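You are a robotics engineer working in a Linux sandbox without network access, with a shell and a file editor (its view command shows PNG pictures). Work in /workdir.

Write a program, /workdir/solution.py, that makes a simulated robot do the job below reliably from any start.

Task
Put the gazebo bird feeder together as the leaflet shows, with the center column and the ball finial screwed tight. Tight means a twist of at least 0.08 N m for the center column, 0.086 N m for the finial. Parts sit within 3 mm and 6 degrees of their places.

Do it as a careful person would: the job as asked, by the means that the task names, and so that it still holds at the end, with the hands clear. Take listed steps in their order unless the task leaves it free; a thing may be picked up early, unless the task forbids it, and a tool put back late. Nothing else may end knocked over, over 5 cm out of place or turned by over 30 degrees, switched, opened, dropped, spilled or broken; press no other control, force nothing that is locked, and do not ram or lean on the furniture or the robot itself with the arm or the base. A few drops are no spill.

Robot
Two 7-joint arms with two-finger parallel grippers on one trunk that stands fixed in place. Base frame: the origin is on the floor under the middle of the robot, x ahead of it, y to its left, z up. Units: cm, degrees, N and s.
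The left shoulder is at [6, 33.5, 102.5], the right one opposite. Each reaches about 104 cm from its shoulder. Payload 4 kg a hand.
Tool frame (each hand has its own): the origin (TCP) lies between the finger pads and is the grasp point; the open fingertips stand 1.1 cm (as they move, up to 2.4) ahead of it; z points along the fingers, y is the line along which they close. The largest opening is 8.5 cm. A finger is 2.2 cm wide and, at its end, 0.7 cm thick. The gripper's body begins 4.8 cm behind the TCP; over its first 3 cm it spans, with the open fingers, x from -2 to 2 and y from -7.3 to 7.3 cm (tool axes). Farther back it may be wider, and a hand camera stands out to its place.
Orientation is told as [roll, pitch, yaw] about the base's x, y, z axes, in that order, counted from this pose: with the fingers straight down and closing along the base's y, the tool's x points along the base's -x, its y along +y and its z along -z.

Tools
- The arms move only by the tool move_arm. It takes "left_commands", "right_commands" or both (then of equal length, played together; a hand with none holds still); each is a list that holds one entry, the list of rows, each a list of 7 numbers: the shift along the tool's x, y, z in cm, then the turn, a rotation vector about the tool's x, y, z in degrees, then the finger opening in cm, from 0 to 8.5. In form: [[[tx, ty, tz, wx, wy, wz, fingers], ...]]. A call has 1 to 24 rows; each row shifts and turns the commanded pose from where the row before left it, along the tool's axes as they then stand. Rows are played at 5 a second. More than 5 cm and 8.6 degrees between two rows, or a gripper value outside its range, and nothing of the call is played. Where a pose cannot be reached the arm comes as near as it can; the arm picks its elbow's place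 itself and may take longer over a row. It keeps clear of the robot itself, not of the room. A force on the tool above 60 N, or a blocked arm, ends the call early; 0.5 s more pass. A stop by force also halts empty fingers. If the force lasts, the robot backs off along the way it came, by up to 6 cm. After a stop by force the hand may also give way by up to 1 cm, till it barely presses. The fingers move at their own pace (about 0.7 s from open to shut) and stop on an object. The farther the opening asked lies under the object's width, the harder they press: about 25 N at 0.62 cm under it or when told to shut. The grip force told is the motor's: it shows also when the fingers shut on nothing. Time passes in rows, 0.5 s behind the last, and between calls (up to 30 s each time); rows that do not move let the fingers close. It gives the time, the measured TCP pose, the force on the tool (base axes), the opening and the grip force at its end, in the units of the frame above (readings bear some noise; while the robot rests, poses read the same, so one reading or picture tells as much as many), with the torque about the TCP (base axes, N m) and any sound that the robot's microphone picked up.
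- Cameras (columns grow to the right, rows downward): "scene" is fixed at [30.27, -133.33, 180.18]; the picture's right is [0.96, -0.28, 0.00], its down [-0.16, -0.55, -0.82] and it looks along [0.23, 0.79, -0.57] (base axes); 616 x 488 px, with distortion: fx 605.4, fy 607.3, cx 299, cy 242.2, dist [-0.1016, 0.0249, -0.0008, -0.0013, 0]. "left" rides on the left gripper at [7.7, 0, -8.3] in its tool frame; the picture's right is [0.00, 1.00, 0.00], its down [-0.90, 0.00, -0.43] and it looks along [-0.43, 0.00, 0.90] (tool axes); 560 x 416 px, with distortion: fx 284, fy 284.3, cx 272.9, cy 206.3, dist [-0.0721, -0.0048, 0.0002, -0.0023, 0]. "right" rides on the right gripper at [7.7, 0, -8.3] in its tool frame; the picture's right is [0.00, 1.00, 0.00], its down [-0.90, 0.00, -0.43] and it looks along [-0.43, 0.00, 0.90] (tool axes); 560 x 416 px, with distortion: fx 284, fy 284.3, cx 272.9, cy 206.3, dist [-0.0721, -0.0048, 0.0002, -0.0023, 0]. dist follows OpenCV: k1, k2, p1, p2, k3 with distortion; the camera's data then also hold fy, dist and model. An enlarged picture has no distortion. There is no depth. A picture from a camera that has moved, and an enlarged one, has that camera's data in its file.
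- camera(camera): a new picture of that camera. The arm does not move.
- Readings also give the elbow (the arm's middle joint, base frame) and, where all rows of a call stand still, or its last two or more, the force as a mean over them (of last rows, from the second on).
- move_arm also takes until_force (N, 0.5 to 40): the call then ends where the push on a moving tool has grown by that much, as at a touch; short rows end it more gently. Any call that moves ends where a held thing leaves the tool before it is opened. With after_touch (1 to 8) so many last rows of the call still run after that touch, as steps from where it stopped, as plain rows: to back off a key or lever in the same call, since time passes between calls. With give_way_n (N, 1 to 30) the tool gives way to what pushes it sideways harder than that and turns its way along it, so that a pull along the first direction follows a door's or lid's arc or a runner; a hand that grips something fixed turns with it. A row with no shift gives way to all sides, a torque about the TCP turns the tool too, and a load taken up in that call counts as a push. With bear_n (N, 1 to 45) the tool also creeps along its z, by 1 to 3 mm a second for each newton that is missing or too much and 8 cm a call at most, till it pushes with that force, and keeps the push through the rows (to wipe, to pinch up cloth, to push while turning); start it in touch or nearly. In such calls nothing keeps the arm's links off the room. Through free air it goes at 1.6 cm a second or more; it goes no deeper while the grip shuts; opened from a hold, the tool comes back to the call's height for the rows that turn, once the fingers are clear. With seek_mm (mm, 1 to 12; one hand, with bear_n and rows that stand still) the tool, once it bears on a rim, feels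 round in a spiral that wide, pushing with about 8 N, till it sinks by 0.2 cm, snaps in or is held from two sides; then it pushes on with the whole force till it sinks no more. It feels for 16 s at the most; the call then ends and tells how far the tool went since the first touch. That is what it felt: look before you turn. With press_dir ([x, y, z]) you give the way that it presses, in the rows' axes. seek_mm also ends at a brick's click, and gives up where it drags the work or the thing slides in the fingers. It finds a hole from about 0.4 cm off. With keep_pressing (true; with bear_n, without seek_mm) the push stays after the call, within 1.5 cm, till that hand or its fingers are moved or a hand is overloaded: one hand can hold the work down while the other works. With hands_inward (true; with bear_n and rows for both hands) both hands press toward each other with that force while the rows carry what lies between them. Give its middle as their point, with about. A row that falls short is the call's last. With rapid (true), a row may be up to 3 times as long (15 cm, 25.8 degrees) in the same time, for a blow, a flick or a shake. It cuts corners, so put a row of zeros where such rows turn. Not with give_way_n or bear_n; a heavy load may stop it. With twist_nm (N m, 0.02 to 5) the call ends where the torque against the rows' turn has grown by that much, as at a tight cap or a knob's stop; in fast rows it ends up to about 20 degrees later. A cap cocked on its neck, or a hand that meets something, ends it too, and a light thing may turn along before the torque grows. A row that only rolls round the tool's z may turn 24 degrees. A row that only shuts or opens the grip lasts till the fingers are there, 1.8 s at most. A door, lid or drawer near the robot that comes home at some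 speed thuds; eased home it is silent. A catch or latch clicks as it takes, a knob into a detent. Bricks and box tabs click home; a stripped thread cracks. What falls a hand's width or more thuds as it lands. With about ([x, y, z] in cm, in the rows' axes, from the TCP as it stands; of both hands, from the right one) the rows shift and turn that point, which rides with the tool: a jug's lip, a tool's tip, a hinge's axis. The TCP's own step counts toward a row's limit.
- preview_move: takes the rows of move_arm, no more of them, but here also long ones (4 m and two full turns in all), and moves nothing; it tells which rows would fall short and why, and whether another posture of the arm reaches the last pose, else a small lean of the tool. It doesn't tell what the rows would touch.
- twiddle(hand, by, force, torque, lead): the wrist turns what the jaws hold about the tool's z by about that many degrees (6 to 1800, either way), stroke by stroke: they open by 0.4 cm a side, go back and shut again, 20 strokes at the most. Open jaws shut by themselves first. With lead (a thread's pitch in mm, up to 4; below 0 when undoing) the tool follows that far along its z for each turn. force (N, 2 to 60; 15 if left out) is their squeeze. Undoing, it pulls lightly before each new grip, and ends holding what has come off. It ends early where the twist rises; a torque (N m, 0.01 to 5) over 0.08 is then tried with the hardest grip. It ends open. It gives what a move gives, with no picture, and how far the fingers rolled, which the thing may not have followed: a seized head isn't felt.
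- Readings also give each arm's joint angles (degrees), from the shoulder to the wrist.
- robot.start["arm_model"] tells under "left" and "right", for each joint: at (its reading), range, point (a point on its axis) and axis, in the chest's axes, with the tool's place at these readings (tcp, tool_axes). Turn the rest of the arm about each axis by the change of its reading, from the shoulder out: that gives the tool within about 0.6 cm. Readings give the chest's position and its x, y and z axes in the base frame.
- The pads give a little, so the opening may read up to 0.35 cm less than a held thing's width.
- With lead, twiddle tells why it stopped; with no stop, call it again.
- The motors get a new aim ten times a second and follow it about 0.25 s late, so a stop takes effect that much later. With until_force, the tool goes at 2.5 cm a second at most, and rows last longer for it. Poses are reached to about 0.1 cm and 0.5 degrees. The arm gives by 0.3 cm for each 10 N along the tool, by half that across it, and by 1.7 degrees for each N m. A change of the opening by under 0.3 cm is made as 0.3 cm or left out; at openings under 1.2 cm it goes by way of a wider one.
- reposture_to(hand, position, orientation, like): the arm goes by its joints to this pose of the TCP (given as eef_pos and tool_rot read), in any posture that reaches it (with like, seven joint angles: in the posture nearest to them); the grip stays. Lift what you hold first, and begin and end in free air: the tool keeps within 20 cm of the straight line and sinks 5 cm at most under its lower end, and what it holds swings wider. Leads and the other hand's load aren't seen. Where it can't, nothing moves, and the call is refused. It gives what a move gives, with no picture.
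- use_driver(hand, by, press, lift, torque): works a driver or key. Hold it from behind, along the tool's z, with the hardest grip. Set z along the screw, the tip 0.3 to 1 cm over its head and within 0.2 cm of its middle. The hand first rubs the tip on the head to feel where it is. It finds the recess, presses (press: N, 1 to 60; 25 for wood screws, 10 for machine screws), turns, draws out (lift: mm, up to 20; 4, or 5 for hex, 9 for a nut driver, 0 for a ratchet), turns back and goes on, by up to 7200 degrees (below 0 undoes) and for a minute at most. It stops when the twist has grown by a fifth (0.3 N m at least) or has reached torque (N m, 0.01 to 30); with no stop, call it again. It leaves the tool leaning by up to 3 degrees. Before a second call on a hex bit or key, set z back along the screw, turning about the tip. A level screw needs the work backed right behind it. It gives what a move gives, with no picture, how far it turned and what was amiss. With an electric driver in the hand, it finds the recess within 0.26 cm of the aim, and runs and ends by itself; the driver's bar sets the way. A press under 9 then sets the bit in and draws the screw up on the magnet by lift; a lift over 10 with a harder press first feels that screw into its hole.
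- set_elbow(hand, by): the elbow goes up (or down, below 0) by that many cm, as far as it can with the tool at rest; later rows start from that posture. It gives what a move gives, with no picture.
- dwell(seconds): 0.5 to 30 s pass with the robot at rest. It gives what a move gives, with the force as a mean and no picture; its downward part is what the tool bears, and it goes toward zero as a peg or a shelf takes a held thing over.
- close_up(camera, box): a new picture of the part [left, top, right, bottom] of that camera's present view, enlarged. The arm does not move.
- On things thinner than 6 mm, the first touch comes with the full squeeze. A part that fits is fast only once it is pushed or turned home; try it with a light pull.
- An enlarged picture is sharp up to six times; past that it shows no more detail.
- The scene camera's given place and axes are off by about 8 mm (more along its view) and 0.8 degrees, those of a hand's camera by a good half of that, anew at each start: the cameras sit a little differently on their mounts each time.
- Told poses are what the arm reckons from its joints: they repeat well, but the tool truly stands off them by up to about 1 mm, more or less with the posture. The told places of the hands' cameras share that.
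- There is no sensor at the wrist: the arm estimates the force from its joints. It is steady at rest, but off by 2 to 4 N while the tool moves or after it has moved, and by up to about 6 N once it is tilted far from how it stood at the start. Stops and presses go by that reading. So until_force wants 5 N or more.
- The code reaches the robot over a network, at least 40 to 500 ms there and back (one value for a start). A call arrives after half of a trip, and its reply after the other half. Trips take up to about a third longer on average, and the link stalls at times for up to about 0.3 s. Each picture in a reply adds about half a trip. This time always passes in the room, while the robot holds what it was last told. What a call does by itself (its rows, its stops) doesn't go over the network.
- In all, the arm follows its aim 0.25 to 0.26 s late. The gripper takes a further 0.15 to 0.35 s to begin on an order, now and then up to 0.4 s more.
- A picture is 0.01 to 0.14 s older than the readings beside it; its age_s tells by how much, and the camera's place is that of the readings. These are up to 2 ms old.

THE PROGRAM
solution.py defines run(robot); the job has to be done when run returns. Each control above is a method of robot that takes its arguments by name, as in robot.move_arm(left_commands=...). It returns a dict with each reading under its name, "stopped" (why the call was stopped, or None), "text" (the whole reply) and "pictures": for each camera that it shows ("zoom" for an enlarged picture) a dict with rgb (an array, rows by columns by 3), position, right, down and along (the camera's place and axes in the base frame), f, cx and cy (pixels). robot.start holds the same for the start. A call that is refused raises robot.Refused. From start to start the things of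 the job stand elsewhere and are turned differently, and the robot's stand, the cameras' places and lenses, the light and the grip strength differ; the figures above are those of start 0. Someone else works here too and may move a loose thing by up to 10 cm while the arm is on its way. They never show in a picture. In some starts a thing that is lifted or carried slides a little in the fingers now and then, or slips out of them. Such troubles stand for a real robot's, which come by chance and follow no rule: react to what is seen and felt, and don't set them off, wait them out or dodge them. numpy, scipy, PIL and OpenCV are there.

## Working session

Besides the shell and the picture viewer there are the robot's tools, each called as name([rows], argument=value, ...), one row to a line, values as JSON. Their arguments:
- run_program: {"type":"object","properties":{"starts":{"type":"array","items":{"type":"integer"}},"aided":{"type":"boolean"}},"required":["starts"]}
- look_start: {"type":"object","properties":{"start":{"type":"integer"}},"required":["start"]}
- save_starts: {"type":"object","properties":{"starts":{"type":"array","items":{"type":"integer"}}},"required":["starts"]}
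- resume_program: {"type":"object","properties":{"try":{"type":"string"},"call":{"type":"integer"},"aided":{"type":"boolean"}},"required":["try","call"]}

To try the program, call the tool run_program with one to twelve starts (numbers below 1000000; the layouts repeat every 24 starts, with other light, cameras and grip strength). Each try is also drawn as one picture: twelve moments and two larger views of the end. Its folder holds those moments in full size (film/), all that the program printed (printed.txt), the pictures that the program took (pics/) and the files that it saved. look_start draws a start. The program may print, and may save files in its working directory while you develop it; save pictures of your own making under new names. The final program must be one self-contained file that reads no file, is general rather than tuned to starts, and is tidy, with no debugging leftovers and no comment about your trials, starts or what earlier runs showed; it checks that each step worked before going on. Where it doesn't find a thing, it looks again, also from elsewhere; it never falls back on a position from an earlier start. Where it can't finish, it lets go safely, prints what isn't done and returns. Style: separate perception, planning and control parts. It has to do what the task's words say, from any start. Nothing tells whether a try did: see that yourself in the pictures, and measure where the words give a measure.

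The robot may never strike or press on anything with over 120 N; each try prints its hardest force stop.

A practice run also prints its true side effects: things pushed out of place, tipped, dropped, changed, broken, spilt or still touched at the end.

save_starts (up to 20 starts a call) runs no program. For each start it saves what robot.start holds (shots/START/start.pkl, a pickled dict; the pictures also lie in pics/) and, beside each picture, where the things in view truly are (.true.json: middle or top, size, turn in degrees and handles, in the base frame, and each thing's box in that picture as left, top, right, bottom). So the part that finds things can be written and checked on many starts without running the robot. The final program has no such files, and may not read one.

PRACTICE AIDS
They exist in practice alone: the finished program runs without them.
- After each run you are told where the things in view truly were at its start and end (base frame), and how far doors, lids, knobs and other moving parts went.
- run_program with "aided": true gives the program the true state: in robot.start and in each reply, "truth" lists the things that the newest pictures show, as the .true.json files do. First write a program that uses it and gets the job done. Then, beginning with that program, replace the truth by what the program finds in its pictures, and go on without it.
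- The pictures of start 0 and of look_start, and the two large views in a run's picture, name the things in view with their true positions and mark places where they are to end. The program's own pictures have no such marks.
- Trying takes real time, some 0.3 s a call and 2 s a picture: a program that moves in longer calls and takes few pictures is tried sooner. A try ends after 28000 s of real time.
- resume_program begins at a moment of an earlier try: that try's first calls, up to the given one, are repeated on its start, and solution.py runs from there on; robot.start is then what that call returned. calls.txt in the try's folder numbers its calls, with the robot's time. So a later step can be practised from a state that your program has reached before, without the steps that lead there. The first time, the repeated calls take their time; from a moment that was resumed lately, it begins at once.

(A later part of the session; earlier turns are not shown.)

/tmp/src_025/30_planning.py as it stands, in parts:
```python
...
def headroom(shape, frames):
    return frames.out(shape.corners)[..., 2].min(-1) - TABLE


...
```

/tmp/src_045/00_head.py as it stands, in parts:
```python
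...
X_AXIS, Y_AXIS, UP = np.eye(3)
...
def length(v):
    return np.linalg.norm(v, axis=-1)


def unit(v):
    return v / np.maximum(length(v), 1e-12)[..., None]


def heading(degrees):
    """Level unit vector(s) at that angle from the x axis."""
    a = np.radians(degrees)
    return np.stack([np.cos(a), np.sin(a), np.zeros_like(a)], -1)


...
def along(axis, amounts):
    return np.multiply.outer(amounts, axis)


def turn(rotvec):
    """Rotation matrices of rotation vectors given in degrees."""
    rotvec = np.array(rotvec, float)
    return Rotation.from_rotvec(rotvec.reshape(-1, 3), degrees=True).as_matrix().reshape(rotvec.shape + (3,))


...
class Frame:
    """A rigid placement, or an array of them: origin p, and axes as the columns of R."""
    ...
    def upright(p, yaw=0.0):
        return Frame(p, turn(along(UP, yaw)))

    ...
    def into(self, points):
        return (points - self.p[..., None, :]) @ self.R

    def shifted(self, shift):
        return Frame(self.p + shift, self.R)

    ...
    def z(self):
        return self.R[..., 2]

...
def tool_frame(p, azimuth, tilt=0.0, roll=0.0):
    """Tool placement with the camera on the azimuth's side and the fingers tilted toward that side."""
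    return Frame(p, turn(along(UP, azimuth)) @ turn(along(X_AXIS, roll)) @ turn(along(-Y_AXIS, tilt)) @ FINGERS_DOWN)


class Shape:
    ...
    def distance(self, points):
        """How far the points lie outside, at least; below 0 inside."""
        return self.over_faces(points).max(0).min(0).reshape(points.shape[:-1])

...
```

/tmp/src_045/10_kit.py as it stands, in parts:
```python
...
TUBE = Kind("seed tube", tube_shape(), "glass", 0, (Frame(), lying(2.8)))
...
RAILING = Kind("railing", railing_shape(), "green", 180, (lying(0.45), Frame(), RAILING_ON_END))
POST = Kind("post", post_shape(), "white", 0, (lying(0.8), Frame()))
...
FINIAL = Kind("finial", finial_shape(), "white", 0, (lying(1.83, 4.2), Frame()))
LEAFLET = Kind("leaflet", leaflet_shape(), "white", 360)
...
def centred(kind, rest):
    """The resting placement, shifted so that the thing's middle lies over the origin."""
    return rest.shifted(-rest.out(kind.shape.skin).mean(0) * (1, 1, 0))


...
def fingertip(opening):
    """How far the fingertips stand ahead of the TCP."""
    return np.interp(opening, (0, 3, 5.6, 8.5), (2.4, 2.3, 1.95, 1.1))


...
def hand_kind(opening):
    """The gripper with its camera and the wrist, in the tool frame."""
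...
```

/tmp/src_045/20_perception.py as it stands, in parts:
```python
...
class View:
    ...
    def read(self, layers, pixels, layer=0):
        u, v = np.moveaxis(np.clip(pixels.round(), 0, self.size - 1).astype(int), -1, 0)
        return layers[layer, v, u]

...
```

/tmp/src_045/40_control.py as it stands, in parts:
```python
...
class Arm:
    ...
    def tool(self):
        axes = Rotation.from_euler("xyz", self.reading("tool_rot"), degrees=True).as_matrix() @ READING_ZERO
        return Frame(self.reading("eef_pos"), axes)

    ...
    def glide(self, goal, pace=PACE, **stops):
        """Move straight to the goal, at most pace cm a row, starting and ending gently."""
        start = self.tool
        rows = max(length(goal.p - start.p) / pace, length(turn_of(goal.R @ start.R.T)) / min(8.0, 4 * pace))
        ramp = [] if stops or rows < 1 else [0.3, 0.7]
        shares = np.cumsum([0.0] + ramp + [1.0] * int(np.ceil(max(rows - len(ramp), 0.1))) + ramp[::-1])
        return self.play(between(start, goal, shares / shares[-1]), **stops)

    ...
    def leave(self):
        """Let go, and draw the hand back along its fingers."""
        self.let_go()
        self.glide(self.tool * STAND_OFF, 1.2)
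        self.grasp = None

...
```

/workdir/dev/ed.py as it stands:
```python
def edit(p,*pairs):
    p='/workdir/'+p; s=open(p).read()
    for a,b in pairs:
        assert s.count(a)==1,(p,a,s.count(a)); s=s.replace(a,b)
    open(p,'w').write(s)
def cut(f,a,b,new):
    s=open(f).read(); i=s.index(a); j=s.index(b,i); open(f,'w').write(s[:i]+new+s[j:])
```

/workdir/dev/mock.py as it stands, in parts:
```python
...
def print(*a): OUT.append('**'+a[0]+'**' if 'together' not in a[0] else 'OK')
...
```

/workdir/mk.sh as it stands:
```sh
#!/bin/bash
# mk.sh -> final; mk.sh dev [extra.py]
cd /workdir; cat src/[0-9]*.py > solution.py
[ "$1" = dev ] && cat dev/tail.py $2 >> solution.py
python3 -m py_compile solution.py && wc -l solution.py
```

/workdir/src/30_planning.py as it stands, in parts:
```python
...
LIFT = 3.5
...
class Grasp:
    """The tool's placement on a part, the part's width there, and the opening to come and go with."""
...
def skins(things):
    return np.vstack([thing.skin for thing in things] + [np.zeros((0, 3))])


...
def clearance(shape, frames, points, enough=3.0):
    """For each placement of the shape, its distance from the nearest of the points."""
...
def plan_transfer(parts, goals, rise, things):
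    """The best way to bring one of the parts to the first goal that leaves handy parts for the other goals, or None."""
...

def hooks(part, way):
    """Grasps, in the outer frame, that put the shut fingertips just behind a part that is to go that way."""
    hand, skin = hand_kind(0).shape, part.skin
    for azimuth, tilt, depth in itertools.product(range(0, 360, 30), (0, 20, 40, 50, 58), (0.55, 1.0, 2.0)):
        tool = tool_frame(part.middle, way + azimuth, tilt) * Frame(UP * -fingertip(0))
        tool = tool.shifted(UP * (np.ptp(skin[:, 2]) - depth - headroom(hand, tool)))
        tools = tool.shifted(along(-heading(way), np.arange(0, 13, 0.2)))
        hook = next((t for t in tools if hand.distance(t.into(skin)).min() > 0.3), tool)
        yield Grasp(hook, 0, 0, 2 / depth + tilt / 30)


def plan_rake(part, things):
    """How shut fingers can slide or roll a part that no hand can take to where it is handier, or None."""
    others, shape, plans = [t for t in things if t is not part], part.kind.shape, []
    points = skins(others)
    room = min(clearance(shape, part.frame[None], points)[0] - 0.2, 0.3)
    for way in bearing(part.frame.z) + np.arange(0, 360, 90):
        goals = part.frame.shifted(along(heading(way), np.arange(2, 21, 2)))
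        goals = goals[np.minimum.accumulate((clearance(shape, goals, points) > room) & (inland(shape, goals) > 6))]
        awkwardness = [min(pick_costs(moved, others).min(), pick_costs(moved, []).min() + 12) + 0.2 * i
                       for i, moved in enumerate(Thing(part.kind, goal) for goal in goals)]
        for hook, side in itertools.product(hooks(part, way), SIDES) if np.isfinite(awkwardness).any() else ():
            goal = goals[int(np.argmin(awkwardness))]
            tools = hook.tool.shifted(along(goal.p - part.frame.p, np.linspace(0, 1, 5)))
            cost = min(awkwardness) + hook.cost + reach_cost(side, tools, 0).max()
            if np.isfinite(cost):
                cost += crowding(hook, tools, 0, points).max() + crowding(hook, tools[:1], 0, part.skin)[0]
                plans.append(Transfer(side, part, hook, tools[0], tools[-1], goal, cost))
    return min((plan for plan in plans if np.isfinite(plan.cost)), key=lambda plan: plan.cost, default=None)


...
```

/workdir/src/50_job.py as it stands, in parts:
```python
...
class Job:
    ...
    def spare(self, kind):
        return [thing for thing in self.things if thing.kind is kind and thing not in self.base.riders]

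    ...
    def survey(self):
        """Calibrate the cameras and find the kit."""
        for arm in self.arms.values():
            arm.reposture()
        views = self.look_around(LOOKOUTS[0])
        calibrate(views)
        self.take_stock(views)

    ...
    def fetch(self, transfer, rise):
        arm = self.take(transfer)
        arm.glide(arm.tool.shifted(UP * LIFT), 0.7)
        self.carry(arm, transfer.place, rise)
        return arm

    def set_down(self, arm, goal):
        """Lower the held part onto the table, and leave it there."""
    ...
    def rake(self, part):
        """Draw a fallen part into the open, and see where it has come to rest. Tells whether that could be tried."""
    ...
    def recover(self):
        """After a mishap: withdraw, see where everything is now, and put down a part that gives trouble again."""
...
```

```bash
cd /workdir && for r in 39 40 42; do echo "=== $r"; grep -n -B7 -A1 "MISHAP the \(right\|fingers\)" runs/045_start$r/log.txt | cut -c1-210; done
```

```text
=== 39
898-656    r 10r [ 54.35 -40.53  82.81] -111/-29.7/-0.3 F [-3.  2.  1.] Tz -0.21 g 3.89 0 q [-13  43  23  99 -54  60 -45] t 1309.1  
899-657    r set_elbow [ 54.37 -40.56  82.87] -111/-29.7/-0.3 F [-3.  3.  0.] Tz -0.21 g 3.89 0 q [-18  42  14  99 -48  56 -49] t 1310.4  [('right hand out of reach, approached as far as the arm can', 'row 1')]
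900-658    look r 549.3
901-  track eave ring [ 62.28 -37.4   74.06] yaw 8.9 lean [0. 0.] moved [-0.    0.02 -0.01] [ 0.  0. -0.] sup ['1.00/255'] ERR [-0.02 -0.    0.06] yaw -0.1 truetilt 0
902-659    r 10r [ 55.19 -38.28  78.89] -111/-30.1/0.1 F [-3.  2.  0.] Tz -0.29 g 3.89 0 q [-17  46  11 100 -53  51 -45] t 1313.6  
903-660    r 4r [ 55.59 -37.65  77.89] -111/-30.1/0.0 F [-2.  2.  1.] Tz -0.13 g 3.89 0 q [-17  47  10 100 -54  50 -45] t 1315.5 stopped in row 4 (right hand): FORCE 
904-661    r 2r [ 55.54 -37.71  77.9 ] -111/-30.0/0.1 F [-2.  1.  1.] Tz -0.1 g 3.92 0 q [-17  47  10 100 -54  50 -45] t 1316.9 stopped in row 2 (right hand): FORCE 
905:!!! MISHAP the right hand's fingers met something | call 661
906-# recover | call 661 real 1238
=== 40
325-239    look r 746.1
326-  track railing rack [ 54.69 -14.99  73.99] yaw 92.0 lean [-0.  0.] moved [-0.07  0.03 -0.  ] [ 0. -0.  0.] sup ['0.99/406'] 
327-240    r 10r [ 52.89 -25.1   82.25] -88/-40.2/0.3 F [-0.  2.  0.] Tz -0.27 g 1.63 0 q [-17  47  -4  97 -44  58 -42] t 523.8  
328-241    r 5r [ 52.81 -23.7   80.65] -88/-39.8/-0.2 F [1. 0. 1.] Tz 0.16 g 1.63 0 q [-15  48  -4  98 -45  55 -42] t 525.5  
329-242    r 2r [ 52.73 -23.43  80.23] -88/-40.0/0.2 F [ 2.  0. -0.] Tz 0.23 g 1.63 0 q [-15  49  -4  99 -46  54 -41] t 526.6  
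330-243    r 1r [ 52.73 -23.45  80.21] -88/-40.0/0.2 F [ 2.  0. -0.] Tz 0.22 g 0.87 29 q [-15  49  -4  99 -46  54 -41] t 527.9  
331-244    r 7r [ 52.7  -23.5   83.74] -88/-40.0/0.2 F [ 1. -1. -1.] Tz -0.06 g 0.87 29 q [-15  45  -4  98 -44  57 -44] t 529.9  
332:!!! MISHAP the right hand has no clear way | call 244
333-# recover | call 244 real 577
=== 42
181-119    l 8r [68.88 16.74 84.3 ] 45/15.0/0.0 F [ 0. -0.  2.] Tz 0.07 g 6.85 0 q [ 25  52   8  65   9  57 -70] t 357.9  
182-120    look l 350.0
183-  track base [74.36 14.62 74.03] yaw 45.6 lean [-0. -0.] moved [ 0.01  0.02 -0.  ] [-0.  0. -0.] sup ['1.00/346'] ERR [-0.04  0.12  0.03] yaw -0.4 truetilt 0
184-121    l 9r [69.71 17.72 80.02] 46/15.0/0.0 F [0. 0. 1.] Tz 0.11 g 6.85 0 q [ 24  56   8  65   8  53 -70] t 361.4  
185-122    l 4r [70.04 18.02 78.13] 46/15.0/-0.1 F [ 1. -0.  2.] Tz 0.02 g 6.85 0 q [ 23  58   8  65   8  51 -70] t 363.1  
186-123    l 2r [70.17 18.06 77.77] 45/15.0/-0.2 F [0. 0. 4.] Tz 0.02 g 6.85 0 q [ 23  58   8  65   8  50 -69] t 364.4  
187-124    l 1r [70.18 18.09 77.67] 45/15.0/-0.2 F [ 0. -1. -0.] Tz 0.21 g 4.65 0 q [ 23  58   8  66   8  50 -69] t 366.0  
188:!!! MISHAP the fingers did not close on the base | call 124
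189-# recover | call 124 real 432
```

```bash
cd /workdir && grep -n "find eave ring" runs/045_start39/log.txt | cut -c1-150;  grep -n "find base" runs/045_start42/log.txt | cut -c1-150; sed -n '316,320p;333,345p' runs/045_start40/log.txt | cut -c1-200; grep -n "^# \|MISHAP" runs/045_start40/log.txt | sed -n 17,34p | cut -c1-200; ls runs/045_start40/s0*
```

```text
41:  find eave ring [ 62.25 -37.52  74.29] yaw 8.9 lean [-0.  0.] 0.763265306122449 ERR [-0.05 -0.12  0.29] yaw -0.1 truetilt 0
52:  find eave ring [ 62.29 -37.43  74.11] yaw 8.9 lean [0. 0.] 0.8472775564409031 ERR [-0.01 -0.03  0.11] yaw -0.1 truetilt 0
73:  find eave ring [ 62.28 -37.42  74.07] yaw 8.9 lean [0. 0.] 0.8463576158940397 ERR [-0.02 -0.02  0.07] yaw -0.1 truetilt 0
944:  find eave ring [ 58.15 -41.57  74.04] yaw 8.4 lean [0. 0.] 0.7873563218390804 ERR [-0.05 -0.07  0.04] yaw 0.4 truetilt 0
39:  find base [74.39 14.61 74.22] yaw 45.1 lean [-0. -0.] 0.6772922636103151 ERR [-0.01  0.11  0.22] yaw -0.9 truetilt 0
50:  find base [74.34 14.61 74.08] yaw 45.6 lean [-0. -0.] 0.8685774204823489 ERR [-0.06  0.11  0.08] yaw -0.4 truetilt 0
64:  find base [74.35 14.61 74.02] yaw 45.6 lean [-0. -0.] 0.868760907504363 ERR [-0.05  0.11  0.02] yaw -0.4 truetilt 0
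227:  find base [77.16  7.54 74.03] yaw 43.9 lean [ 0. -0.] 0.8663239074550129 ERR [-0.04  0.14  0.03] yaw -0.1 truetilt 0
235    look l 776.5
  track base [62.86  7.39 73.96] yaw 32.2 lean [-0. -0.] moved [-0.01  0.01  0.02] [-0. -0.  0.] sup ['0.97/368', '0.89/553'] ERR [ 0.06 -0.01 -0.04] yaw 0.2 truetilt 0
  track seed tube [62.92  7.36 75.21] yaw 32.2 lean [-0.1 -0.1] moved [ 0.06 -0.02 -0.04] [ 0.1 -0.1 -0. ] sup ['0.88/99', '0.92/108'] ERR [ 0.11 -0.05  0.01] yaw 0.0 truetilt 0
  INSPECT seed tube [0.04, -0.054, 0.046] [ 0.  -0.2 -0. ]
# fit_part railing | call 235 real 547
# recover | call 244 real 577
245    r 16r [ 52.77 -23.48 110.06] -88/-40.0/0.2 F [ 0. -1. -2.] Tz -0.15 g 0.87 29 q [-13  25  -1  78 -38  89 -71] t 552.2  
246    r 8r [ 53.59 -30.74 108.95] -102/-32.4/-0.7 F [-1.  1. -2.] Tz -0.14 g 0.87 29 q [-15  22   5  80 -34  85 -78] t 554.8  
247    r 8r [ 49.99 -37.92 109.99] -115/-25.2/-0.1 F [ 1.  0. -1.] Tz -0.03 g 0.87 30 q [-17  15  10  84 -28  82 -84] t 557.2  
248    l 1r [ 50.03  38.04 109.99] 115/-24.6/0.3 F [1. 3. 1.] Tz -0.18 g 8.51 0 q [ -5  16  26  84 -31  85 -81] t 558.1  
249    l set_elbow [ 50.03  38.04 109.99] 115/-24.6/0.3 F [1. 2. 1.] Tz -0.19 g 8.51 0 q [ -5  16  26  84 -31  85 -81] t 559.0  [('left hand out of reach, approached as far as the arm can', 'row 1')]
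250    l 9r [ 64.04  15.94 101.98] 85/4.9/0.0 F [-1.  2. -1.] Tz 0.02 g 8.51 0 q [ 26  45  19  45  -9  92 -97] t 561.7  
251    look l 271.6
252    l 13r [ 57.95  16.1  112.09] 0/27.1/0.1 F [-0.  2. -1.] Tz -0.29 g 8.51 0 q [ 28  14   6  83  11  59 -27] t 565.2  
253    look l 271.6
254    l 20r [ 59.97   9.9  101.89] -135/5.0/0.2 F [-0.  1. -1.] Tz 0.05 g 8.51 0 q [ 12  44 -23  49  11  91 106] t 570.2  
255    look l 271.6
256    l 19r [ 49.88  38.01 110.13] 0/-0.0/-0.1 F [-1.  1. -1.] Tz -0.16 g 8.51 0 q [-2 18  7 75 -2 87  8] t 574.9  
276:# take right seed tube [70.39 -8.66 73.85] yaw 0.7 lean [0. 0.] pick -104/-55.0/-0.0 place [62.82  7.36 83.13] -88/-55.0/0.0 cost 1.0 | call 203 real 504
296:# insert | call 221 real 527
314:# inspect | call 233 real 545
320:# fit_part railing | call 235 real 547
321:# take right railing [ 52.78 -21.3   74.59] yaw 92.0 lean [-0.  0.] pick -88/-40.0/0.0 place [63.9  13.88 80.78] 152/-40.0/-0.0 cost 6.1 | call 235 real 547
332:!!! MISHAP the right hand has no clear way | call 244
333:# recover | call 244 real 577
350:# take_stock | call 260 real 620
358:# fit_part railing | call 260 real 621
373:# insert | call 273 real 659
390:# inspect | call 284 real 673
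396:# fit_part railing | call 286 real 675
397:# take left railing [52.36 -8.81 74.61] yaw 91.9 lean [-0.  0.] pick 92/-47.0/0.0 place [57.71 11.45 80.73] -148/-47.0/0.0 cost 2.5 | call 286 real 675
427:# insert | call 314 real 726
444:# inspect | call 325 real 743
450:# fit_part railing | call 327 real 746
451:# take left railing [ 57.03 -14.89  74.59] yaw 92.0 lean [0. 0.] pick -88/33.0/-0.0 place [56.5   9.15 80.83] -88/33.0/0.0 cost 3.9 | call 327 real 746
467:# insert | call 341 real 769
runs/045_start40/s0036.pkl
runs/045_start40/s0075.pkl
runs/045_start40/s0096.pkl
runs/045_start40/s0203.pkl
runs/045_start40/s0235.pkl
runs/045_start40/s0244.pkl
runs/045_start40/s0260.pkl
runs/045_start40/s0286.pkl
runs/045_start40/s0327.pkl
runs/045_start40/s0354.pkl
runs/045_start40/s0373.pkl
runs/045_start40/s0484.pkl
runs/045_start40/s0541.pkl
runs/045_start40/s0581.pkl
runs/045_start40/s0612.pkl
runs/045_start40/s0636.pkl
runs/045_start40/s0661.pkl
runs/045_start40/s0689.pkl
runs/045_start40/s0716.pkl
runs/045_start40/s0743.pkl
runs/045_start40/s0777.pkl
runs/045_start40/s0788.pkl
runs/045_start40/s0858.pkl
runs/045_start40/s0888.pkl
runs/045_start40/s0921.pkl
runs/045_start40/s0948.pkl
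```

resume_program(try="045_start41", call=342, aided=true)

```text
start 41: the program ran to its end; ended at 2750 s after 817 calls; force stops 0; side effects: none; picture: runs/046_start41/film.png
truly, at the start (base frame, cm): feeder base middle [73.2, 9.3, 75.3], turned 91.0 degrees; gazebo post middle [53.8, 26.1, 80.0], turned -77.0 degrees; gazebo post middle [54.7, 21.8, 80.0], turned -77.0 degrees; gazebo post middle [55.7, 17.5, 80.0], turned -77.0 degrees; shingle roof middle [88.6, 37.2, 78.7], turned -78.0 degrees; gazebo post middle [57.9, 27.0, 80.0], turned -77.0 degrees; gazebo post middle [58.8, 22.7, 80.0], turned -77.0 degrees; gazebo post middle [59.8, 18.4, 80.0], turned -77.0 degrees; eave ring middle [76.7, -25.7, 74.7], turned -80.0 degrees; seed tube middle [66.1, -8.9, 78.8], turned -38.0 degrees; gazebo railing middle [53.8, -7.3, 77.3], turned -88.0 degrees; gazebo railing middle [54.0, -13.5, 77.3], turned -88.0 degrees; gazebo railing middle [54.2, -19.7, 77.3], turned -88.0 degrees; gazebo railing middle [58.2, -7.1, 77.3], turned -88.0 degrees; gazebo railing middle [58.4, -13.3, 77.3], turned -88.0 degrees; gazebo railing middle [58.6, -19.5, 77.3], turned -88.0 degrees
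truly, at the end (base frame, cm): feeder base middle [69.7, 4.0, 75.3], turned 127.0 degrees; gazebo post middle [65.4, 9.8, 80.6], turned 82.0 degrees; gazebo post middle [76.9, 4.8, 80.6], turned 97.0 degrees; gazebo post middle [62.5, 3.2, 80.6], turned 97.0 degrees; shingle roof middle [69.7, 4.0, 90.1], turned 126.0 degrees; gazebo post middle [66.8, -2.7, 80.6], turned 141.0 degrees; gazebo post middle [72.6, 10.6, 80.6], turned 81.0 degrees; gazebo post middle [74.0, -1.8, 80.6], turned 127.0 degrees; eave ring middle [69.8, 3.9, 85.5], turned 66.0 degrees; seed tube middle [69.6, 4.0, 80.0], turned -152.0 degrees; gazebo railing middle [75.4, 1.6, 77.9], turned -113.0 degrees; gazebo railing middle [64.7, 0.2, 77.9], turned 127.0 degrees; gazebo railing middle [68.9, 10.2, 77.9], turned 7.0 degrees; gazebo railing middle [63.9, 6.4, 77.9], turned -113.0 degrees; gazebo railing middle [74.6, 7.7, 77.9], turned 127.0 degrees; gazebo railing middle [70.4, -2.3, 77.9], turned 7.0 degrees
Looking again, as the eave ring slipped out of the fingers.
```

```bash
cd /workdir; for r in 046_start41 045_start40 035_start120; do echo == $r; grep -B7 "MISHAP the eave ring slipped" runs/$r/log.txt | cut -c1-190; grep "fallen eave" runs/$r/log.txt | cut -c1-150; done; grep -n "^# approach.*\(seed\|base\)" runs/046_start41/log.txt | cut -c1-220; cat dev/x_far.py
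```

```text
== 046_start41
475    look r 398.7
  track eave ring [ 76.69 -25.7   73.97] yaw 40.3 lean [-0.  0.] moved [-0.1  -0.12 -0.05] [-0.  -0.   0.1] sup ['1.00/228'] ERR [-0.01  0.   -0.03] yaw 0.3 truetilt 0
476    r 10r [ 78.12 -32.7   78.88] 40/30.1/-0.1 F [1. 1. 1.] Tz -0.18 g 3.87 0 q [ -7  58   4  68 -42  40  79] t 1898.8  
477    r 4r [ 78.9  -32.07  77.19] 40/30.1/-0.1 F [ 0.  2. -1.] Tz 0.02 g 3.87 0 q [ -7  61   4  67 -42  39  79] t 1900.5  
478    r 2r [ 79.01 -31.86  76.72] 40/30.1/-0.1 F [-0.  1. -0.] Tz -0.1 g 3.87 0 q [ -7  61   4  66 -42  39  79] t 1901.8  
479    r 1r [ 78.99 -31.87  76.74] 40/30.1/0.0 F [-1.  1.  0.] Tz -0.04 g 2.76 32 q [ -7  61   4  66 -42  39  79] t 1903.3  
480    r 7r [ 79.01 -31.86  80.24] 40/30.1/-0.1 F [-1.  1. -0.] Tz -0.26 g 1.79 0 q [ -6  58   5  66 -41  42  76] t 1905.6 stopped in row 7 (right hand): the held thing left the tool 
!!! MISHAP the eave ring slipped out of the fingers | call 480
  fallen eave ring [ 76.77 -25.71  73.99] yaw 39.6 lean [-0.  0.] tilt 0 sup 0.88 ERR [ 0.17  0.09 -0.01] yaw 0.6 truetilt 0 | call 510
  fallen eave ring [ 76.64 -25.78  73.95] yaw 39.5 lean [0. 0.] tilt 0 sup 0.93 ERR [ 0.04  0.02 -0.05] yaw 0.5 truetilt 0 | call 542
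== 045_start40
782    r 10r [ 68.56 -34.45  78.9 ] 83/29.8/0.0 F [1. 0. 1.] Tz 0.02 g 3.96 0 q [-20  61  -9  62 -24  63 110] t 1632.2  
783    r 4r [ 68.72 -33.44  77.26] 83/30.2/0.5 F [ 0. -0. -1.] Tz 0.12 g 3.96 0 q [-19  63 -10  62 -24  62 110] t 1633.8  
784    r 2r [ 68.78 -33.23  76.81] 83/29.8/-0.1 F [ 1. -0.  1.] Tz 0.13 g 3.96 0 q [-19  63 -10  63 -24  60 110] t 1634.9  
785    r 1r [ 68.78 -33.24  76.8 ] 83/29.8/0.0 F [0. 0. 1.] Tz 0.07 g 2.76 27 q [-19  63 -10  63 -24  60 110] t 1636.4  
786    r 7r [ 68.72 -33.21  80.3 ] 83/29.8/-0.3 F [ 0. -1. -3.] Tz -0.09 g 2.76 27 q [-19  60 -10  63 -24  63 109] t 1638.5  
787    r 12r [ 66.46 -19.67  80.41] 85/32.1/-0.3 F [-0. -1. -3.] Tz -0.06 g 2.76 27 q [ -9  56 -12  74 -28  53 105] t 1642.7  
788    r 11r [ 63.13 -11.58  88.67] 87/34.5/-0.3 F [ 0. -0. -2.] Tz 0.06 g 1.77 0 q [ -4  47 -15  78 -29  54  98] t 1645.3 stopped in row 11 (right hand): the held thing left the tool 
!!! MISHAP the eave ring slipped out of the fingers | call 788
  fallen eave ring [ 69.89 -10.3   74.01] yaw 27.9 lean [0. 0.] tilt 0 sup 0.85 ERR [ 0.09 -0.    0.01] yaw -0.1 truetilt 0 | call 822
  fallen eave ring [ 69.9  -10.28  73.99] yaw 27.9 lean [-0.  0.] tilt 0 sup 0.93 ERR [ 0.1   0.02 -0.01] yaw -0.1 truetilt 0 | call 858
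== 035_start120
730    look r 395.0
  track eave ring [ 76.86 -27.33  74.08] yaw 36.7 lean [-0.  0.] moved [-0.   -0.07 -0.02] [-0. -0.  0.] sup ['1.00/230'] ERR [ 0.06 -0.13  0.08] yaw -0.3 truetilt 0
731    r 9r [ 77.83 -34.37  79.02] 37/29.9/0.1 F [0. 2. 0.] Tz -0.25 g 3.89 0 q [-18  59 -16  70 -15  33  60] t 1476.2  
732    r 4r [ 78.61 -33.78  77.37] 37/29.9/0.0 F [-0.  2.  1.] Tz -0.27 g 3.89 0 q [-17  61 -16  68 -15  32  60] t 1477.8  
733    r 2r [ 78.85 -33.67  76.94] 37/30.5/0.1 F [ 1.  2. -0.] Tz -0.23 g 3.89 0 q [-18  62 -17  68 -15  31  60] t 1479.0  
734    r 1r [ 78.84 -33.65  76.85] 37/30.5/0.1 F [ 1.  3. -0.] Tz -0.22 g 2.77 21 q [-18  62 -17  68 -15  31  60] t 1480.4  
735    r 7r [ 78.85 -33.6   80.41] 37/30.5/0.1 F [0. 2. 0.] Tz -0.31 g 1.78 0 q [-17  59 -16  68 -15  35  58] t 1482.7 stopped in row 7 (right hand): the held thing left the tool 
!!! MISHAP the eave ring slipped out of the fingers | call 735
  fallen eave ring [ 76.54 -27.55  74.05] yaw 34.8 lean [-0.  0.] tilt 0 sup 0.91 ERR [ 0.14 -0.05  0.05] yaw -0.2 truetilt 0 | call 764
  fallen eave ring [ 76.49 -27.55  74.02] yaw 34.8 lean [-0.  0.] tilt 0 sup 0.96 ERR [ 0.09 -0.05  0.02] yaw -0.2 truetilt 0 | call 802
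3:# approach right seed tube [88.71  0.15 76.73] yaw -4.2 lean [ -4.2 -57.1] pick -94/-45.0/30.0 place [ 69.63 -42.56  80.26] -75/45.0/-0.0 cost 8.5 | call 0 real 555
26:# approach right seed tube [ 70.01 -43.96  74.  ] yaw -0.0 lean [0. 0.] pick -120/-55.0/0.0 place [66.55  4.43 83.18] -96/-55.0/-0.0 cost 1.0 | call 21 real 603
79:# approach left base [66.63  4.53 74.  ] yaw 23.8 lean [0. 0.] pick 9/30.0/-0.0 place [68.4   4.43 93.03] 24/30.0/0.0 cost 0.0 | call 57 real 672
def RESUME(job):
    rng=np.random.default_rng(int(abs(job.arms['left'].tool.p).sum()*1000))
    job.survey(); f=job.spare(FINIAL)[0]; allg=GRASPS[FINIAL]+RESCUE_GRASPS[FINIAL]; res=[]
    def do(t):
        i=next(i for i,g in enumerate(allg) if g is t.grasp)//2
        log('TEST grasp',i,'roll %.0f'%(90-arccos(t.pick.R[2,1])),'goal',t.goal.p); res.append(f'g{i}@{f.middle[0]:.0f}')
        try: job.set_down(job.fetch(t,LIFT),t.goal)
        except Mishap as m:
            res.append(str(m)); job.recover()
            for a in job.arms.values():
                if a.load: job.put_down(a)
    for n in range(4):
        for _ in range(80):
            goal=Frame.upright((rng.uniform(82,90),rng.uniform(-25,25),74),rng.uniform(0,360))*centred(FINIAL,FINIAL.rests[0])
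            if clearance(FINIAL.shape,goal[None],skins(t for t in job.things if t is not f))[0]<2.5: continue
            t=plan_transfer([f],[goal],LIFT,job.things)
            if t: break
        if not t: res.append('nofar'); continue
        do(t)
        later=[t for t in job.things if t is not f]
        t=plan_aside(f,Frame((63,0,94.7)),3.4,job.things,later)
        if t: do(t)
        else: res.append('noback')
    print(*res)
```

```bash
cd /workdir && cat > dev/x_rake.py <<'EOF'
def RESUME(job):
    global pick_costs, hooks
    job.survey(); b=job.base.frame.p
    rng=np.random.default_rng(int(abs(job.arms['left'].tool.p).sum()*1000)); res=[]
    leaf=next(t for t in job.things if t.kind is LEAFLET).frame.p
    kind=(POST,TUBE,FINIAL,RAILING)[int(np.argmin(length(np.array([(93.5,4.6),(95.5,14.4),(97.4,1.8),(89.1,-7)])-leaf[:2])))]
    parts=job.spare(kind); f=parts[0]
    if kind is not FINIAL:
        for _ in range(150):
            goal=Frame.upright((rng.uniform(60,76),rng.uniform(-42,42),74),rng.uniform(0,360))*centred(kind,next(r for r in kind.rests if r.z[2]<.5))
            if clearance(kind.shape,goal[None],skins(job.things),9.)[0]<5: continue
            t=plan_transfer(parts,[goal],LIFT,job.things)
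            if t: break
        if t: f=t.part; job.set_down(job.fetch(t,LIFT),t.goal)
        else: f=job.spare(FINIAL)[0]
    _pc,_h=pick_costs,hooks
    for n,tilts in enumerate(((50,58),(0,20),(40,50))):
        start=f.frame; axial=n==1
        def pick_costs(p,*a,**k):
            d=p.frame.p-start.p
            return np.array([0. if length(d)>7 and (abs(unit(d)@start.z)>.7)==axial else 30. if length(d)>3 else np.inf])
        def hooks(p,w):
            return [h for (az,tilt,depth),h in zip(itertools.product(range(0, 360, 30), (0, 20, 40, 50, 58), (0.55, 1.0, 2.0)),_h(p,w)) if tilt in tilts and (n or depth<.6 and 150<=az<=210)]
        t=plan_rake(f,job.things); m0=f.middle
        if t:
            try: job.rake(f); res.append(f'{f.kind.name} want {(t.goal.p-start.p)[:2].round(1)} got {(f.middle-m0)[:2].round(1)};')
            except Mishap as m: res.append(str(m)); job.recover()
        else: res.append('noplan')
        pick_costs,hooks=_pc,_h
    print(*res)
EOF
./mk.sh dev dev/x_rake.py
```

```text
2265 solution.py
```

run_program(starts=[36,37,38,39], aided=true)

```text
start 36: the program ran to its end; ended at 731 s after 290 calls; force stops 0; side effects: none; picture: runs/047_start36/film.png
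truly, at the start (base frame, cm): feeder base middle [68.0, 4.2, 75.3], turned -96.0 degrees; gazebo post middle [52.1, 31.6, 80.0], turned -89.0 degrees; gazebo post middle [52.2, 27.2, 80.0], turned -89.0 degrees; gazebo post middle [52.3, 22.8, 80.0], turned -89.0 degrees; shingle roof middle [78.3, 39.2, 78.7], turned 102.0 degrees; gazebo post middle [56.3, 31.7, 80.0], turned -89.0 degrees; gazebo post middle [56.4, 27.3, 80.0], turned -89.0 degrees; gazebo post middle [56.5, 22.9, 80.0], turned -89.0 degrees; eave ring middle [78.4, -36.4, 74.7], turned -101.0 degrees; seed tube middle [85.0, -1.7, 78.8], turned 100.0 degrees; gazebo railing middle [54.6, -14.8, 77.3], turned -67.0 degrees; gazebo railing middle [57.0, -20.5, 77.3], turned -67.0 degrees; gazebo railing middle [59.5, -26.2, 77.3], turned -67.0 degrees; gazebo railing middle [58.6, -13.0, 77.3], turned -67.0 degrees; gazebo railing middle [61.1, -18.7, 77.3], turned -67.0 degrees; gazebo railing middle [63.5, -24.4, 77.3], turned -67.0 degrees
truly, at the end (base frame, cm): feeder base middle [68.0, 4.2, 75.3], turned -96.0 degrees; gazebo post middle [52.1, 31.6, 80.0], turned -89.0 degrees; gazebo post middle [52.2, 27.2, 80.0], turned -89.0 degrees; gazebo post middle [52.3, 22.8, 80.0], turned -89.0 degrees; shingle roof middle [78.3, 39.2, 78.7], turned 102.0 degrees; gazebo post middle [56.3, 31.7, 80.0], turned -89.0 degrees; gazebo post middle [56.4, 27.3, 80.0], turned -89.0 degrees; gazebo post middle [56.5, 22.9, 80.0], turned -89.0 degrees; eave ring middle [78.4, -36.4, 74.7], turned -101.0 degrees; seed tube middle [85.0, -1.7, 78.8], turned 100.0 degrees; gazebo railing middle [54.6, -14.8, 77.3], turned -67.0 degrees; gazebo railing middle [57.0, -20.5, 77.3], turned -67.0 degrees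; gazebo railing middle [59.5, -26.2, 77.3], turned -67.0 degrees; gazebo railing middle [58.6, -13.0, 77.3], turned -67.0 degrees; gazebo railing middle [61.1, -18.7, 77.3], turned -67.0 degrees; gazebo railing middle [63.5, -24.4, 77.3], turned -67.0 degrees
finial want [-1.8  7.8] got [-0.1  0.6]; finial want [3.9 1. ] got [2.8 0.6]; finial want [-2.   7.7] got [-2.   5.1];

start 37: the program ran to its end; ended at 747 s after 283 calls; force stops 0; side effects: none; picture: runs/047_start37/film.png
truly, at the start (base frame, cm): feeder base middle [70.3, 3.8, 75.3], turned -173.0 degrees; gazebo post middle [56.0, 30.8, 80.0], turned -86.0 degrees; gazebo post middle [56.2, 26.4, 80.0], turned -86.0 degrees; gazebo post middle [56.5, 22.0, 80.0], turned -86.0 degrees; shingle roof middle [78.1, 28.3, 78.7], turned -84.0 degrees; gazebo post middle [60.2, 31.0, 80.0], turned -86.0 degrees; gazebo post middle [60.4, 26.6, 80.0], turned -86.0 degrees; gazebo post middle [60.7, 22.2, 80.0], turned -86.0 degrees; eave ring middle [96.3, -26.6, 74.7], turned 60.0 degrees; seed tube middle [78.9, -15.5, 78.8], turned 141.0 degrees; gazebo railing middle [52.7, -15.7, 77.3], turned -81.0 degrees; gazebo railing middle [53.6, -21.9, 77.3], turned -81.0 degrees; gazebo railing middle [54.6, -28.0, 77.3], turned -81.0 degrees; gazebo railing middle [57.0, -15.1, 77.3], turned -81.0 degrees; gazebo railing middle [58.0, -21.2, 77.3], turned -81.0 degrees; gazebo railing middle [58.9, -27.3, 77.3], turned -81.0 degrees
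truly, at the end (base frame, cm): feeder base middle [70.3, 3.8, 75.3], turned -173.0 degrees; gazebo post middle [56.0, 30.8, 80.0], turned -86.0 degrees; gazebo post middle [56.2, 26.4, 80.0], turned -86.0 degrees; gazebo post middle [56.5, 22.0, 80.0], turned -86.0 degrees; shingle roof middle [78.1, 28.3, 78.7], turned -84.0 degrees; gazebo post middle [60.2, 31.0, 80.0], turned -86.0 degrees; gazebo post middle [60.4, 26.6, 80.0], turned -86.0 degrees; gazebo post middle [60.7, 22.2, 80.0], turned -86.0 degrees; eave ring middle [96.3, -26.6, 74.7], turned 60.0 degrees; seed tube middle [79.9, -43.9, 76.7], turned 37.0 degrees; gazebo railing middle [52.7, -15.7, 77.3], turned -81.0 degrees; gazebo railing middle [53.6, -21.9, 77.3], turned -81.0 degrees; gazebo railing middle [54.6, -28.0, 77.3], turned -81.0 degrees; gazebo railing middle [57.0, -15.1, 77.3], turned -81.0 degrees; gazebo railing middle [58.0, -21.2, 77.3], turned -81.0 degrees; gazebo railing middle [58.9, -27.3, 77.3], turned -81.0 degrees
seed tube want [-6.4 -4.7] got [-3.8 -2.9]; seed tube want [ 4.8 -6.4] got [ 4.6 -6. ]; seed tube want [6.4 4.8] got [5.8 4.5];

start 38: the program ran to its end; ended at 703 s after 295 calls; force stops 0; side effects: none; picture: runs/047_start38/film.png
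truly, at the start (base frame, cm): feeder base middle [71.5, 4.0, 75.3], turned -90.0 degrees; gazebo post middle [53.6, 29.4, 80.0], turned -98.0 degrees; gazebo post middle [52.9, 25.0, 80.0], turned -98.0 degrees; gazebo post middle [52.3, 20.6, 80.0], turned -98.0 degrees; shingle roof middle [78.2, 35.7, 78.7], turned -105.0 degrees; gazebo post middle [57.7, 28.7, 80.0], turned -98.0 degrees; gazebo post middle [57.1, 24.4, 80.0], turned -98.0 degrees; gazebo post middle [56.5, 20.0, 80.0], turned -98.0 degrees; eave ring middle [78.4, -20.7, 74.7], turned 133.0 degrees; seed tube middle [86.1, 4.8, 78.8], turned -162.0 degrees; gazebo railing middle [52.9, -12.3, 77.3], turned -83.0 degrees; gazebo railing middle [53.7, -18.4, 77.3], turned -83.0 degrees; gazebo railing middle [54.4, -24.6, 77.3], turned -83.0 degrees; gazebo railing middle [57.3, -11.7, 77.3], turned -83.0 degrees; gazebo railing middle [58.0, -17.9, 77.3], turned -83.0 degrees; gazebo railing middle [58.8, -24.1, 77.3], turned -83.0 degrees
truly, at the end (base frame, cm): feeder base middle [71.5, 4.0, 75.3], turned -90.0 degrees; gazebo post middle [53.6, 29.4, 80.0], turned -98.0 degrees; gazebo post middle [52.9, 25.0, 80.0], turned -98.0 degrees; gazebo post middle [52.3, 20.6, 80.0], turned -98.0 degrees; shingle roof middle [78.2, 35.7, 78.7], turned -105.0 degrees; gazebo post middle [57.7, 28.7, 80.0], turned -98.0 degrees; gazebo post middle [57.1, 24.4, 80.0], turned -98.0 degrees; gazebo post middle [56.5, 20.0, 80.0], turned -98.0 degrees; eave ring middle [78.4, -20.7, 74.7], turned 133.0 degrees; seed tube middle [86.1, 4.8, 78.8], turned -162.0 degrees; gazebo railing middle [52.9, -12.3, 77.3], turned -83.0 degrees; gazebo railing middle [53.7, -18.4, 77.3], turned -83.0 degrees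; gazebo railing middle [54.4, -24.6, 77.3], turned -83.0 degrees; gazebo railing middle [57.3, -11.7, 77.3], turned -83.0 degrees; gazebo railing middle [58.0, -17.9, 77.3], turned -83.0 degrees; gazebo railing middle [58.8, -24.1, 77.3], turned -83.0 degrees
finial want [ 2.3 -3.3] got [-0.   0.1]; finial want [3.3 2.3] got [2.5 2.5]; finial want [2.5 3.1] got [1.6 2.4];

start 39: the program ran to its end; ended at 738 s after 287 calls; force stops 0; side effects: none; picture: runs/047_start39/film.png
truly, at the start (base frame, cm): feeder base middle [73.8, 4.7, 75.3], turned 174.0 degrees; gazebo post middle [54.3, 30.4, 80.0], turned -87.0 degrees; gazebo post middle [54.6, 26.0, 80.0], turned -87.0 degrees; gazebo post middle [54.8, 21.6, 80.0], turned -87.0 degrees; shingle roof middle [76.3, 31.9, 78.7], turned 21.0 degrees; gazebo post middle [58.5, 30.6, 80.0], turned -87.0 degrees; gazebo post middle [58.8, 26.2, 80.0], turned -87.0 degrees; gazebo post middle [59.0, 21.9, 80.0], turned -87.0 degrees; eave ring middle [62.3, -37.4, 74.7], turned 9.0 degrees; seed tube middle [80.2, -11.4, 78.8], turned 21.0 degrees; gazebo railing middle [54.5, -9.6, 77.3], turned -99.0 degrees; gazebo railing middle [53.4, -15.8, 77.3], turned -99.0 degrees; gazebo railing middle [52.4, -21.9, 77.3], turned -99.0 degrees; gazebo railing middle [58.8, -10.4, 77.3], turned -99.0 degrees; gazebo railing middle [57.8, -16.5, 77.3], turned -99.0 degrees; gazebo railing middle [56.8, -22.6, 77.3], turned -99.0 degrees
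truly, at the end (base frame, cm): feeder base middle [77.7, 8.3, 75.3], turned 175.0 degrees; gazebo post middle [54.3, 30.4, 80.0], turned -87.0 degrees; gazebo post middle [54.6, 26.0, 80.0], turned -87.0 degrees; gazebo post middle [54.8, 21.6, 80.0], turned -87.0 degrees; shingle roof middle [76.3, 31.9, 78.7], turned 21.0 degrees; gazebo post middle [58.5, 30.6, 80.0], turned -87.0 degrees; gazebo post middle [58.8, 26.2, 80.0], turned -87.0 degrees; gazebo post middle [59.0, 21.9, 80.0], turned -87.0 degrees; eave ring middle [62.3, -37.4, 74.7], turned 9.0 degrees; seed tube middle [80.2, -11.4, 78.8], turned 21.0 degrees; gazebo railing middle [54.5, -9.6, 77.3], turned -99.0 degrees; gazebo railing middle [53.4, -15.8, 77.3], turned -99.0 degrees; gazebo railing middle [52.4, -21.9, 77.3], turned -99.0 degrees; gazebo railing middle [58.8, -10.4, 77.3], turned -99.0 degrees; gazebo railing middle [57.8, -16.5, 77.3], turned -99.0 degrees; gazebo railing middle [56.8, -22.6, 77.3], turned -99.0 degrees
finial want [ 6.2 -5. ] got [ 0.5 -0.5]; finial want [ 3.2 -2.4] got [ 2.2 -1.5]; finial want [-2.  -3.5] got [-1.9 -3. ];
```

```bash
cd /workdir && python3 - <<'EOF'
exec(open('dev/ed.py').read())
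cut('src/30_planning.py','def hooks(part, way):','def plan_rake(','''def hooks(part, way):
    """Grasps, in the outer frame, that put the shut fingertips just behind a part that is to go that way."""
    hand, skin = hand_kind(0).shape, part.skin
    for azimuth, tilt, depth in itertools.product(range(0, 360, 30), (0, 20, 40, 55), (1.2, 2.2)):
        tool = tool_frame(part.middle, way + azimuth, tilt) * Frame(UP * -fingertip(0))
        tool = tool.shifted(UP * (max(np.ptp(skin[:, 2]) - depth, 0.3) - headroom(hand, tool)))
        tools = tool.shifted(along(-heading(way), np.arange(0, 13, 0.2)))
        hook = next((t for t in tools if hand.distance(t.into(skin)).min() > 0.3), tool)
        yield Grasp(hook, 0, 0, 4 / depth + tilt / 30)


''')
edit('dev/x_rake.py',
('''(0, 20, 40, 50, 58), (0.55, 1.0, 2.0)),_h(p,w)) if tilt in tilts and (n or depth<.6 and 150<=az<=210)]''','''(0, 20, 40, 55), (1.2,2.2)),_h(p,w)) if tilt in tilts and (n or depth<1.6)]'''),
('((50,58),(0,20),(40,50))','((55,),(0,20),(20,40))'),
('''            t=plan_transfer(parts,[goal],LIFT,job.things)
''','''            goal=Frame.upright(goal.p*(1,1,0)+UP*75.2,goal.yaw)*Frame(R=turn(X_AXIS*35))
            t=plan_transfer(parts,[goal],LIFT,job.things)
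'''),
('''f=t.part; job.set_down(job.fetch(t,LIFT),t.goal)''','''f=t.part; a=job.fetch(t,LIFT); a.glide(t.place,.7); a.leave(); job.recover()'''))
EOF
./mk.sh dev dev/x_rake.py
```

```text
2266 solution.py
```

run_program(starts=[36,38,39], aided=true)

```text
start 36: the program ran to its end; ended at 950 s after 377 calls; force stops 0; side effects: none; picture: runs/048_start36/film.png
truly, at the start (base frame, cm): feeder base middle [68.0, 4.2, 75.3], turned -96.0 degrees; gazebo post middle [52.1, 31.6, 80.0], turned -89.0 degrees; gazebo post middle [52.2, 27.2, 80.0], turned -89.0 degrees; gazebo post middle [52.3, 22.8, 80.0], turned -89.0 degrees; shingle roof middle [78.3, 39.2, 78.7], turned 102.0 degrees; gazebo post middle [56.3, 31.7, 80.0], turned -89.0 degrees; gazebo post middle [56.4, 27.3, 80.0], turned -89.0 degrees; gazebo post middle [56.5, 22.9, 80.0], turned -89.0 degrees; eave ring middle [78.4, -36.4, 74.7], turned -101.0 degrees; seed tube middle [85.0, -1.7, 78.8], turned 100.0 degrees; gazebo railing middle [54.6, -14.8, 77.3], turned -67.0 degrees; gazebo railing middle [57.0, -20.5, 77.3], turned -67.0 degrees; gazebo railing middle [59.5, -26.2, 77.3], turned -67.0 degrees; gazebo railing middle [58.6, -13.0, 77.3], turned -67.0 degrees; gazebo railing middle [61.1, -18.7, 77.3], turned -67.0 degrees; gazebo railing middle [63.5, -24.4, 77.3], turned -67.0 degrees
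truly, at the end (base frame, cm): feeder base middle [68.0, 4.2, 75.3], turned -96.0 degrees; gazebo post middle [52.1, 31.6, 80.0], turned -88.0 degrees; gazebo post middle [52.2, 27.2, 80.0], turned -88.0 degrees; gazebo post middle [52.3, 22.8, 80.0], turned -88.0 degrees; shingle roof middle [78.3, 39.2, 78.7], turned 102.0 degrees; gazebo post middle [56.3, 31.7, 80.0], turned -88.0 degrees; gazebo post middle [56.4, 27.3, 80.0], turned -88.0 degrees; gazebo post middle [73.3, -11.1, 74.8], turned 8.0 degrees; eave ring middle [78.4, -36.4, 74.7], turned -101.0 degrees; seed tube middle [85.0, -1.7, 78.8], turned 100.0 degrees; gazebo railing middle [54.6, -14.8, 77.3], turned -67.0 degrees; gazebo railing middle [57.0, -20.5, 77.3], turned -67.0 degrees; gazebo railing middle [59.5, -26.2, 77.3], turned -67.0 degrees; gazebo railing middle [58.6, -13.0, 77.3], turned -67.0 degrees; gazebo railing middle [61.1, -18.7, 77.3], turned -67.0 degrees; gazebo railing middle [63.5, -24.4, 77.3], turned -67.0 degrees
post want [-0.2  4. ] got [-0.3  4. ]; post want [-4.  -0.6] got [-3.6 -0.5]; post want [7.9 1.1] got [7.9 1.1];

start 38: the program ran to its end; ended at 682 s after 277 calls; force stops 0; side effects: none; picture: runs/048_start38/film.png
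truly, at the start (base frame, cm): feeder base middle [71.5, 4.0, 75.3], turned -90.0 degrees; gazebo post middle [53.6, 29.4, 80.0], turned -98.0 degrees; gazebo post middle [52.9, 25.0, 80.0], turned -98.0 degrees; gazebo post middle [52.3, 20.6, 80.0], turned -98.0 degrees; shingle roof middle [78.2, 35.7, 78.7], turned -105.0 degrees; gazebo post middle [57.7, 28.7, 80.0], turned -98.0 degrees; gazebo post middle [57.1, 24.4, 80.0], turned -98.0 degrees; gazebo post middle [56.5, 20.0, 80.0], turned -98.0 degrees; eave ring middle [78.4, -20.7, 74.7], turned 133.0 degrees; seed tube middle [86.1, 4.8, 78.8], turned -162.0 degrees; gazebo railing middle [52.9, -12.3, 77.3], turned -83.0 degrees; gazebo railing middle [53.7, -18.4, 77.3], turned -83.0 degrees; gazebo railing middle [54.4, -24.6, 77.3], turned -83.0 degrees; gazebo railing middle [57.3, -11.7, 77.3], turned -83.0 degrees; gazebo railing middle [58.0, -17.9, 77.3], turned -83.0 degrees; gazebo railing middle [58.8, -24.1, 77.3], turned -83.0 degrees
truly, at the end (base frame, cm): feeder base middle [71.5, 4.0, 75.3], turned -90.0 degrees; gazebo post middle [53.6, 29.4, 80.0], turned -98.0 degrees; gazebo post middle [52.9, 25.0, 80.0], turned -98.0 degrees; gazebo post middle [52.3, 20.6, 80.0], turned -98.0 degrees; shingle roof middle [78.2, 35.7, 78.7], turned -105.0 degrees; gazebo post middle [57.7, 28.7, 80.0], turned -98.0 degrees; gazebo post middle [57.1, 24.4, 80.0], turned -98.0 degrees; gazebo post middle [56.5, 20.0, 80.0], turned -98.0 degrees; eave ring middle [78.4, -20.7, 74.7], turned 133.0 degrees; seed tube middle [86.1, 4.8, 78.8], turned -162.0 degrees; gazebo railing middle [52.9, -12.3, 77.3], turned -83.0 degrees; gazebo railing middle [53.7, -18.4, 77.3], turned -83.0 degrees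; gazebo railing middle [54.4, -24.6, 77.3], turned -83.0 degrees; gazebo railing middle [57.3, -11.7, 77.3], turned -83.0 degrees; gazebo railing middle [58.0, -17.9, 77.3], turned -83.0 degrees; gazebo railing middle [58.8, -24.1, 77.3], turned -83.0 degrees
finial want [ 2.3 -3.3] got [ 1.2 -1.6]; finial want [-2.1  3.4] got [-1.8  2.7]; finial want [3.4 2.2] got [2.8 1.4];

start 39: the program ran to its end; ended at 946 s after 362 calls; force stops 0; side effects: none; picture: runs/048_start39/film.png
truly, at the start (base frame, cm): feeder base middle [73.8, 4.7, 75.3], turned 174.0 degrees; gazebo post middle [54.3, 30.4, 80.0], turned -87.0 degrees; gazebo post middle [54.6, 26.0, 80.0], turned -87.0 degrees; gazebo post middle [54.8, 21.6, 80.0], turned -87.0 degrees; shingle roof middle [76.3, 31.9, 78.7], turned 21.0 degrees; gazebo post middle [58.5, 30.6, 80.0], turned -87.0 degrees; gazebo post middle [58.8, 26.2, 80.0], turned -87.0 degrees; gazebo post middle [59.0, 21.9, 80.0], turned -87.0 degrees; eave ring middle [62.3, -37.4, 74.7], turned 9.0 degrees; seed tube middle [80.2, -11.4, 78.8], turned 21.0 degrees; gazebo railing middle [54.5, -9.6, 77.3], turned -99.0 degrees; gazebo railing middle [53.4, -15.8, 77.3], turned -99.0 degrees; gazebo railing middle [52.4, -21.9, 77.3], turned -99.0 degrees; gazebo railing middle [58.8, -10.4, 77.3], turned -99.0 degrees; gazebo railing middle [57.8, -16.5, 77.3], turned -99.0 degrees; gazebo railing middle [56.8, -22.6, 77.3], turned -99.0 degrees
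truly, at the end (base frame, cm): feeder base middle [73.8, 4.7, 75.3], turned 174.0 degrees; gazebo post middle [54.3, 30.4, 80.0], turned -87.0 degrees; gazebo post middle [54.6, 26.0, 80.0], turned -87.0 degrees; gazebo post middle [54.8, 21.6, 80.0], turned -87.0 degrees; shingle roof middle [76.3, 31.9, 78.7], turned 21.0 degrees; gazebo post middle [58.5, 30.6, 80.0], turned -87.0 degrees; gazebo post middle [58.8, 26.2, 80.0], turned -87.0 degrees; gazebo post middle [59.0, 21.9, 80.0], turned -87.0 degrees; eave ring middle [62.3, -37.4, 74.7], turned 9.0 degrees; seed tube middle [80.2, -11.4, 78.8], turned 21.0 degrees; gazebo railing middle [54.5, -9.6, 77.3], turned -99.0 degrees; gazebo railing middle [53.4, -15.8, 77.3], turned -99.0 degrees; gazebo railing middle [52.4, -21.9, 77.3], turned -99.0 degrees; gazebo railing middle [58.8, -10.4, 77.3], turned -99.0 degrees; gazebo railing middle [57.8, -16.5, 77.3], turned -99.0 degrees; gazebo railing middle [65.6, -13.5, 74.4], turned 161.0 degrees
railing want [ 7.8 -1.9] got [ 6.5 -0.2]; railing want [-1.4  7.9] got [-1.4  6.8]; railing want [-7.9 -1.5] got [-6.3  0.5];
```

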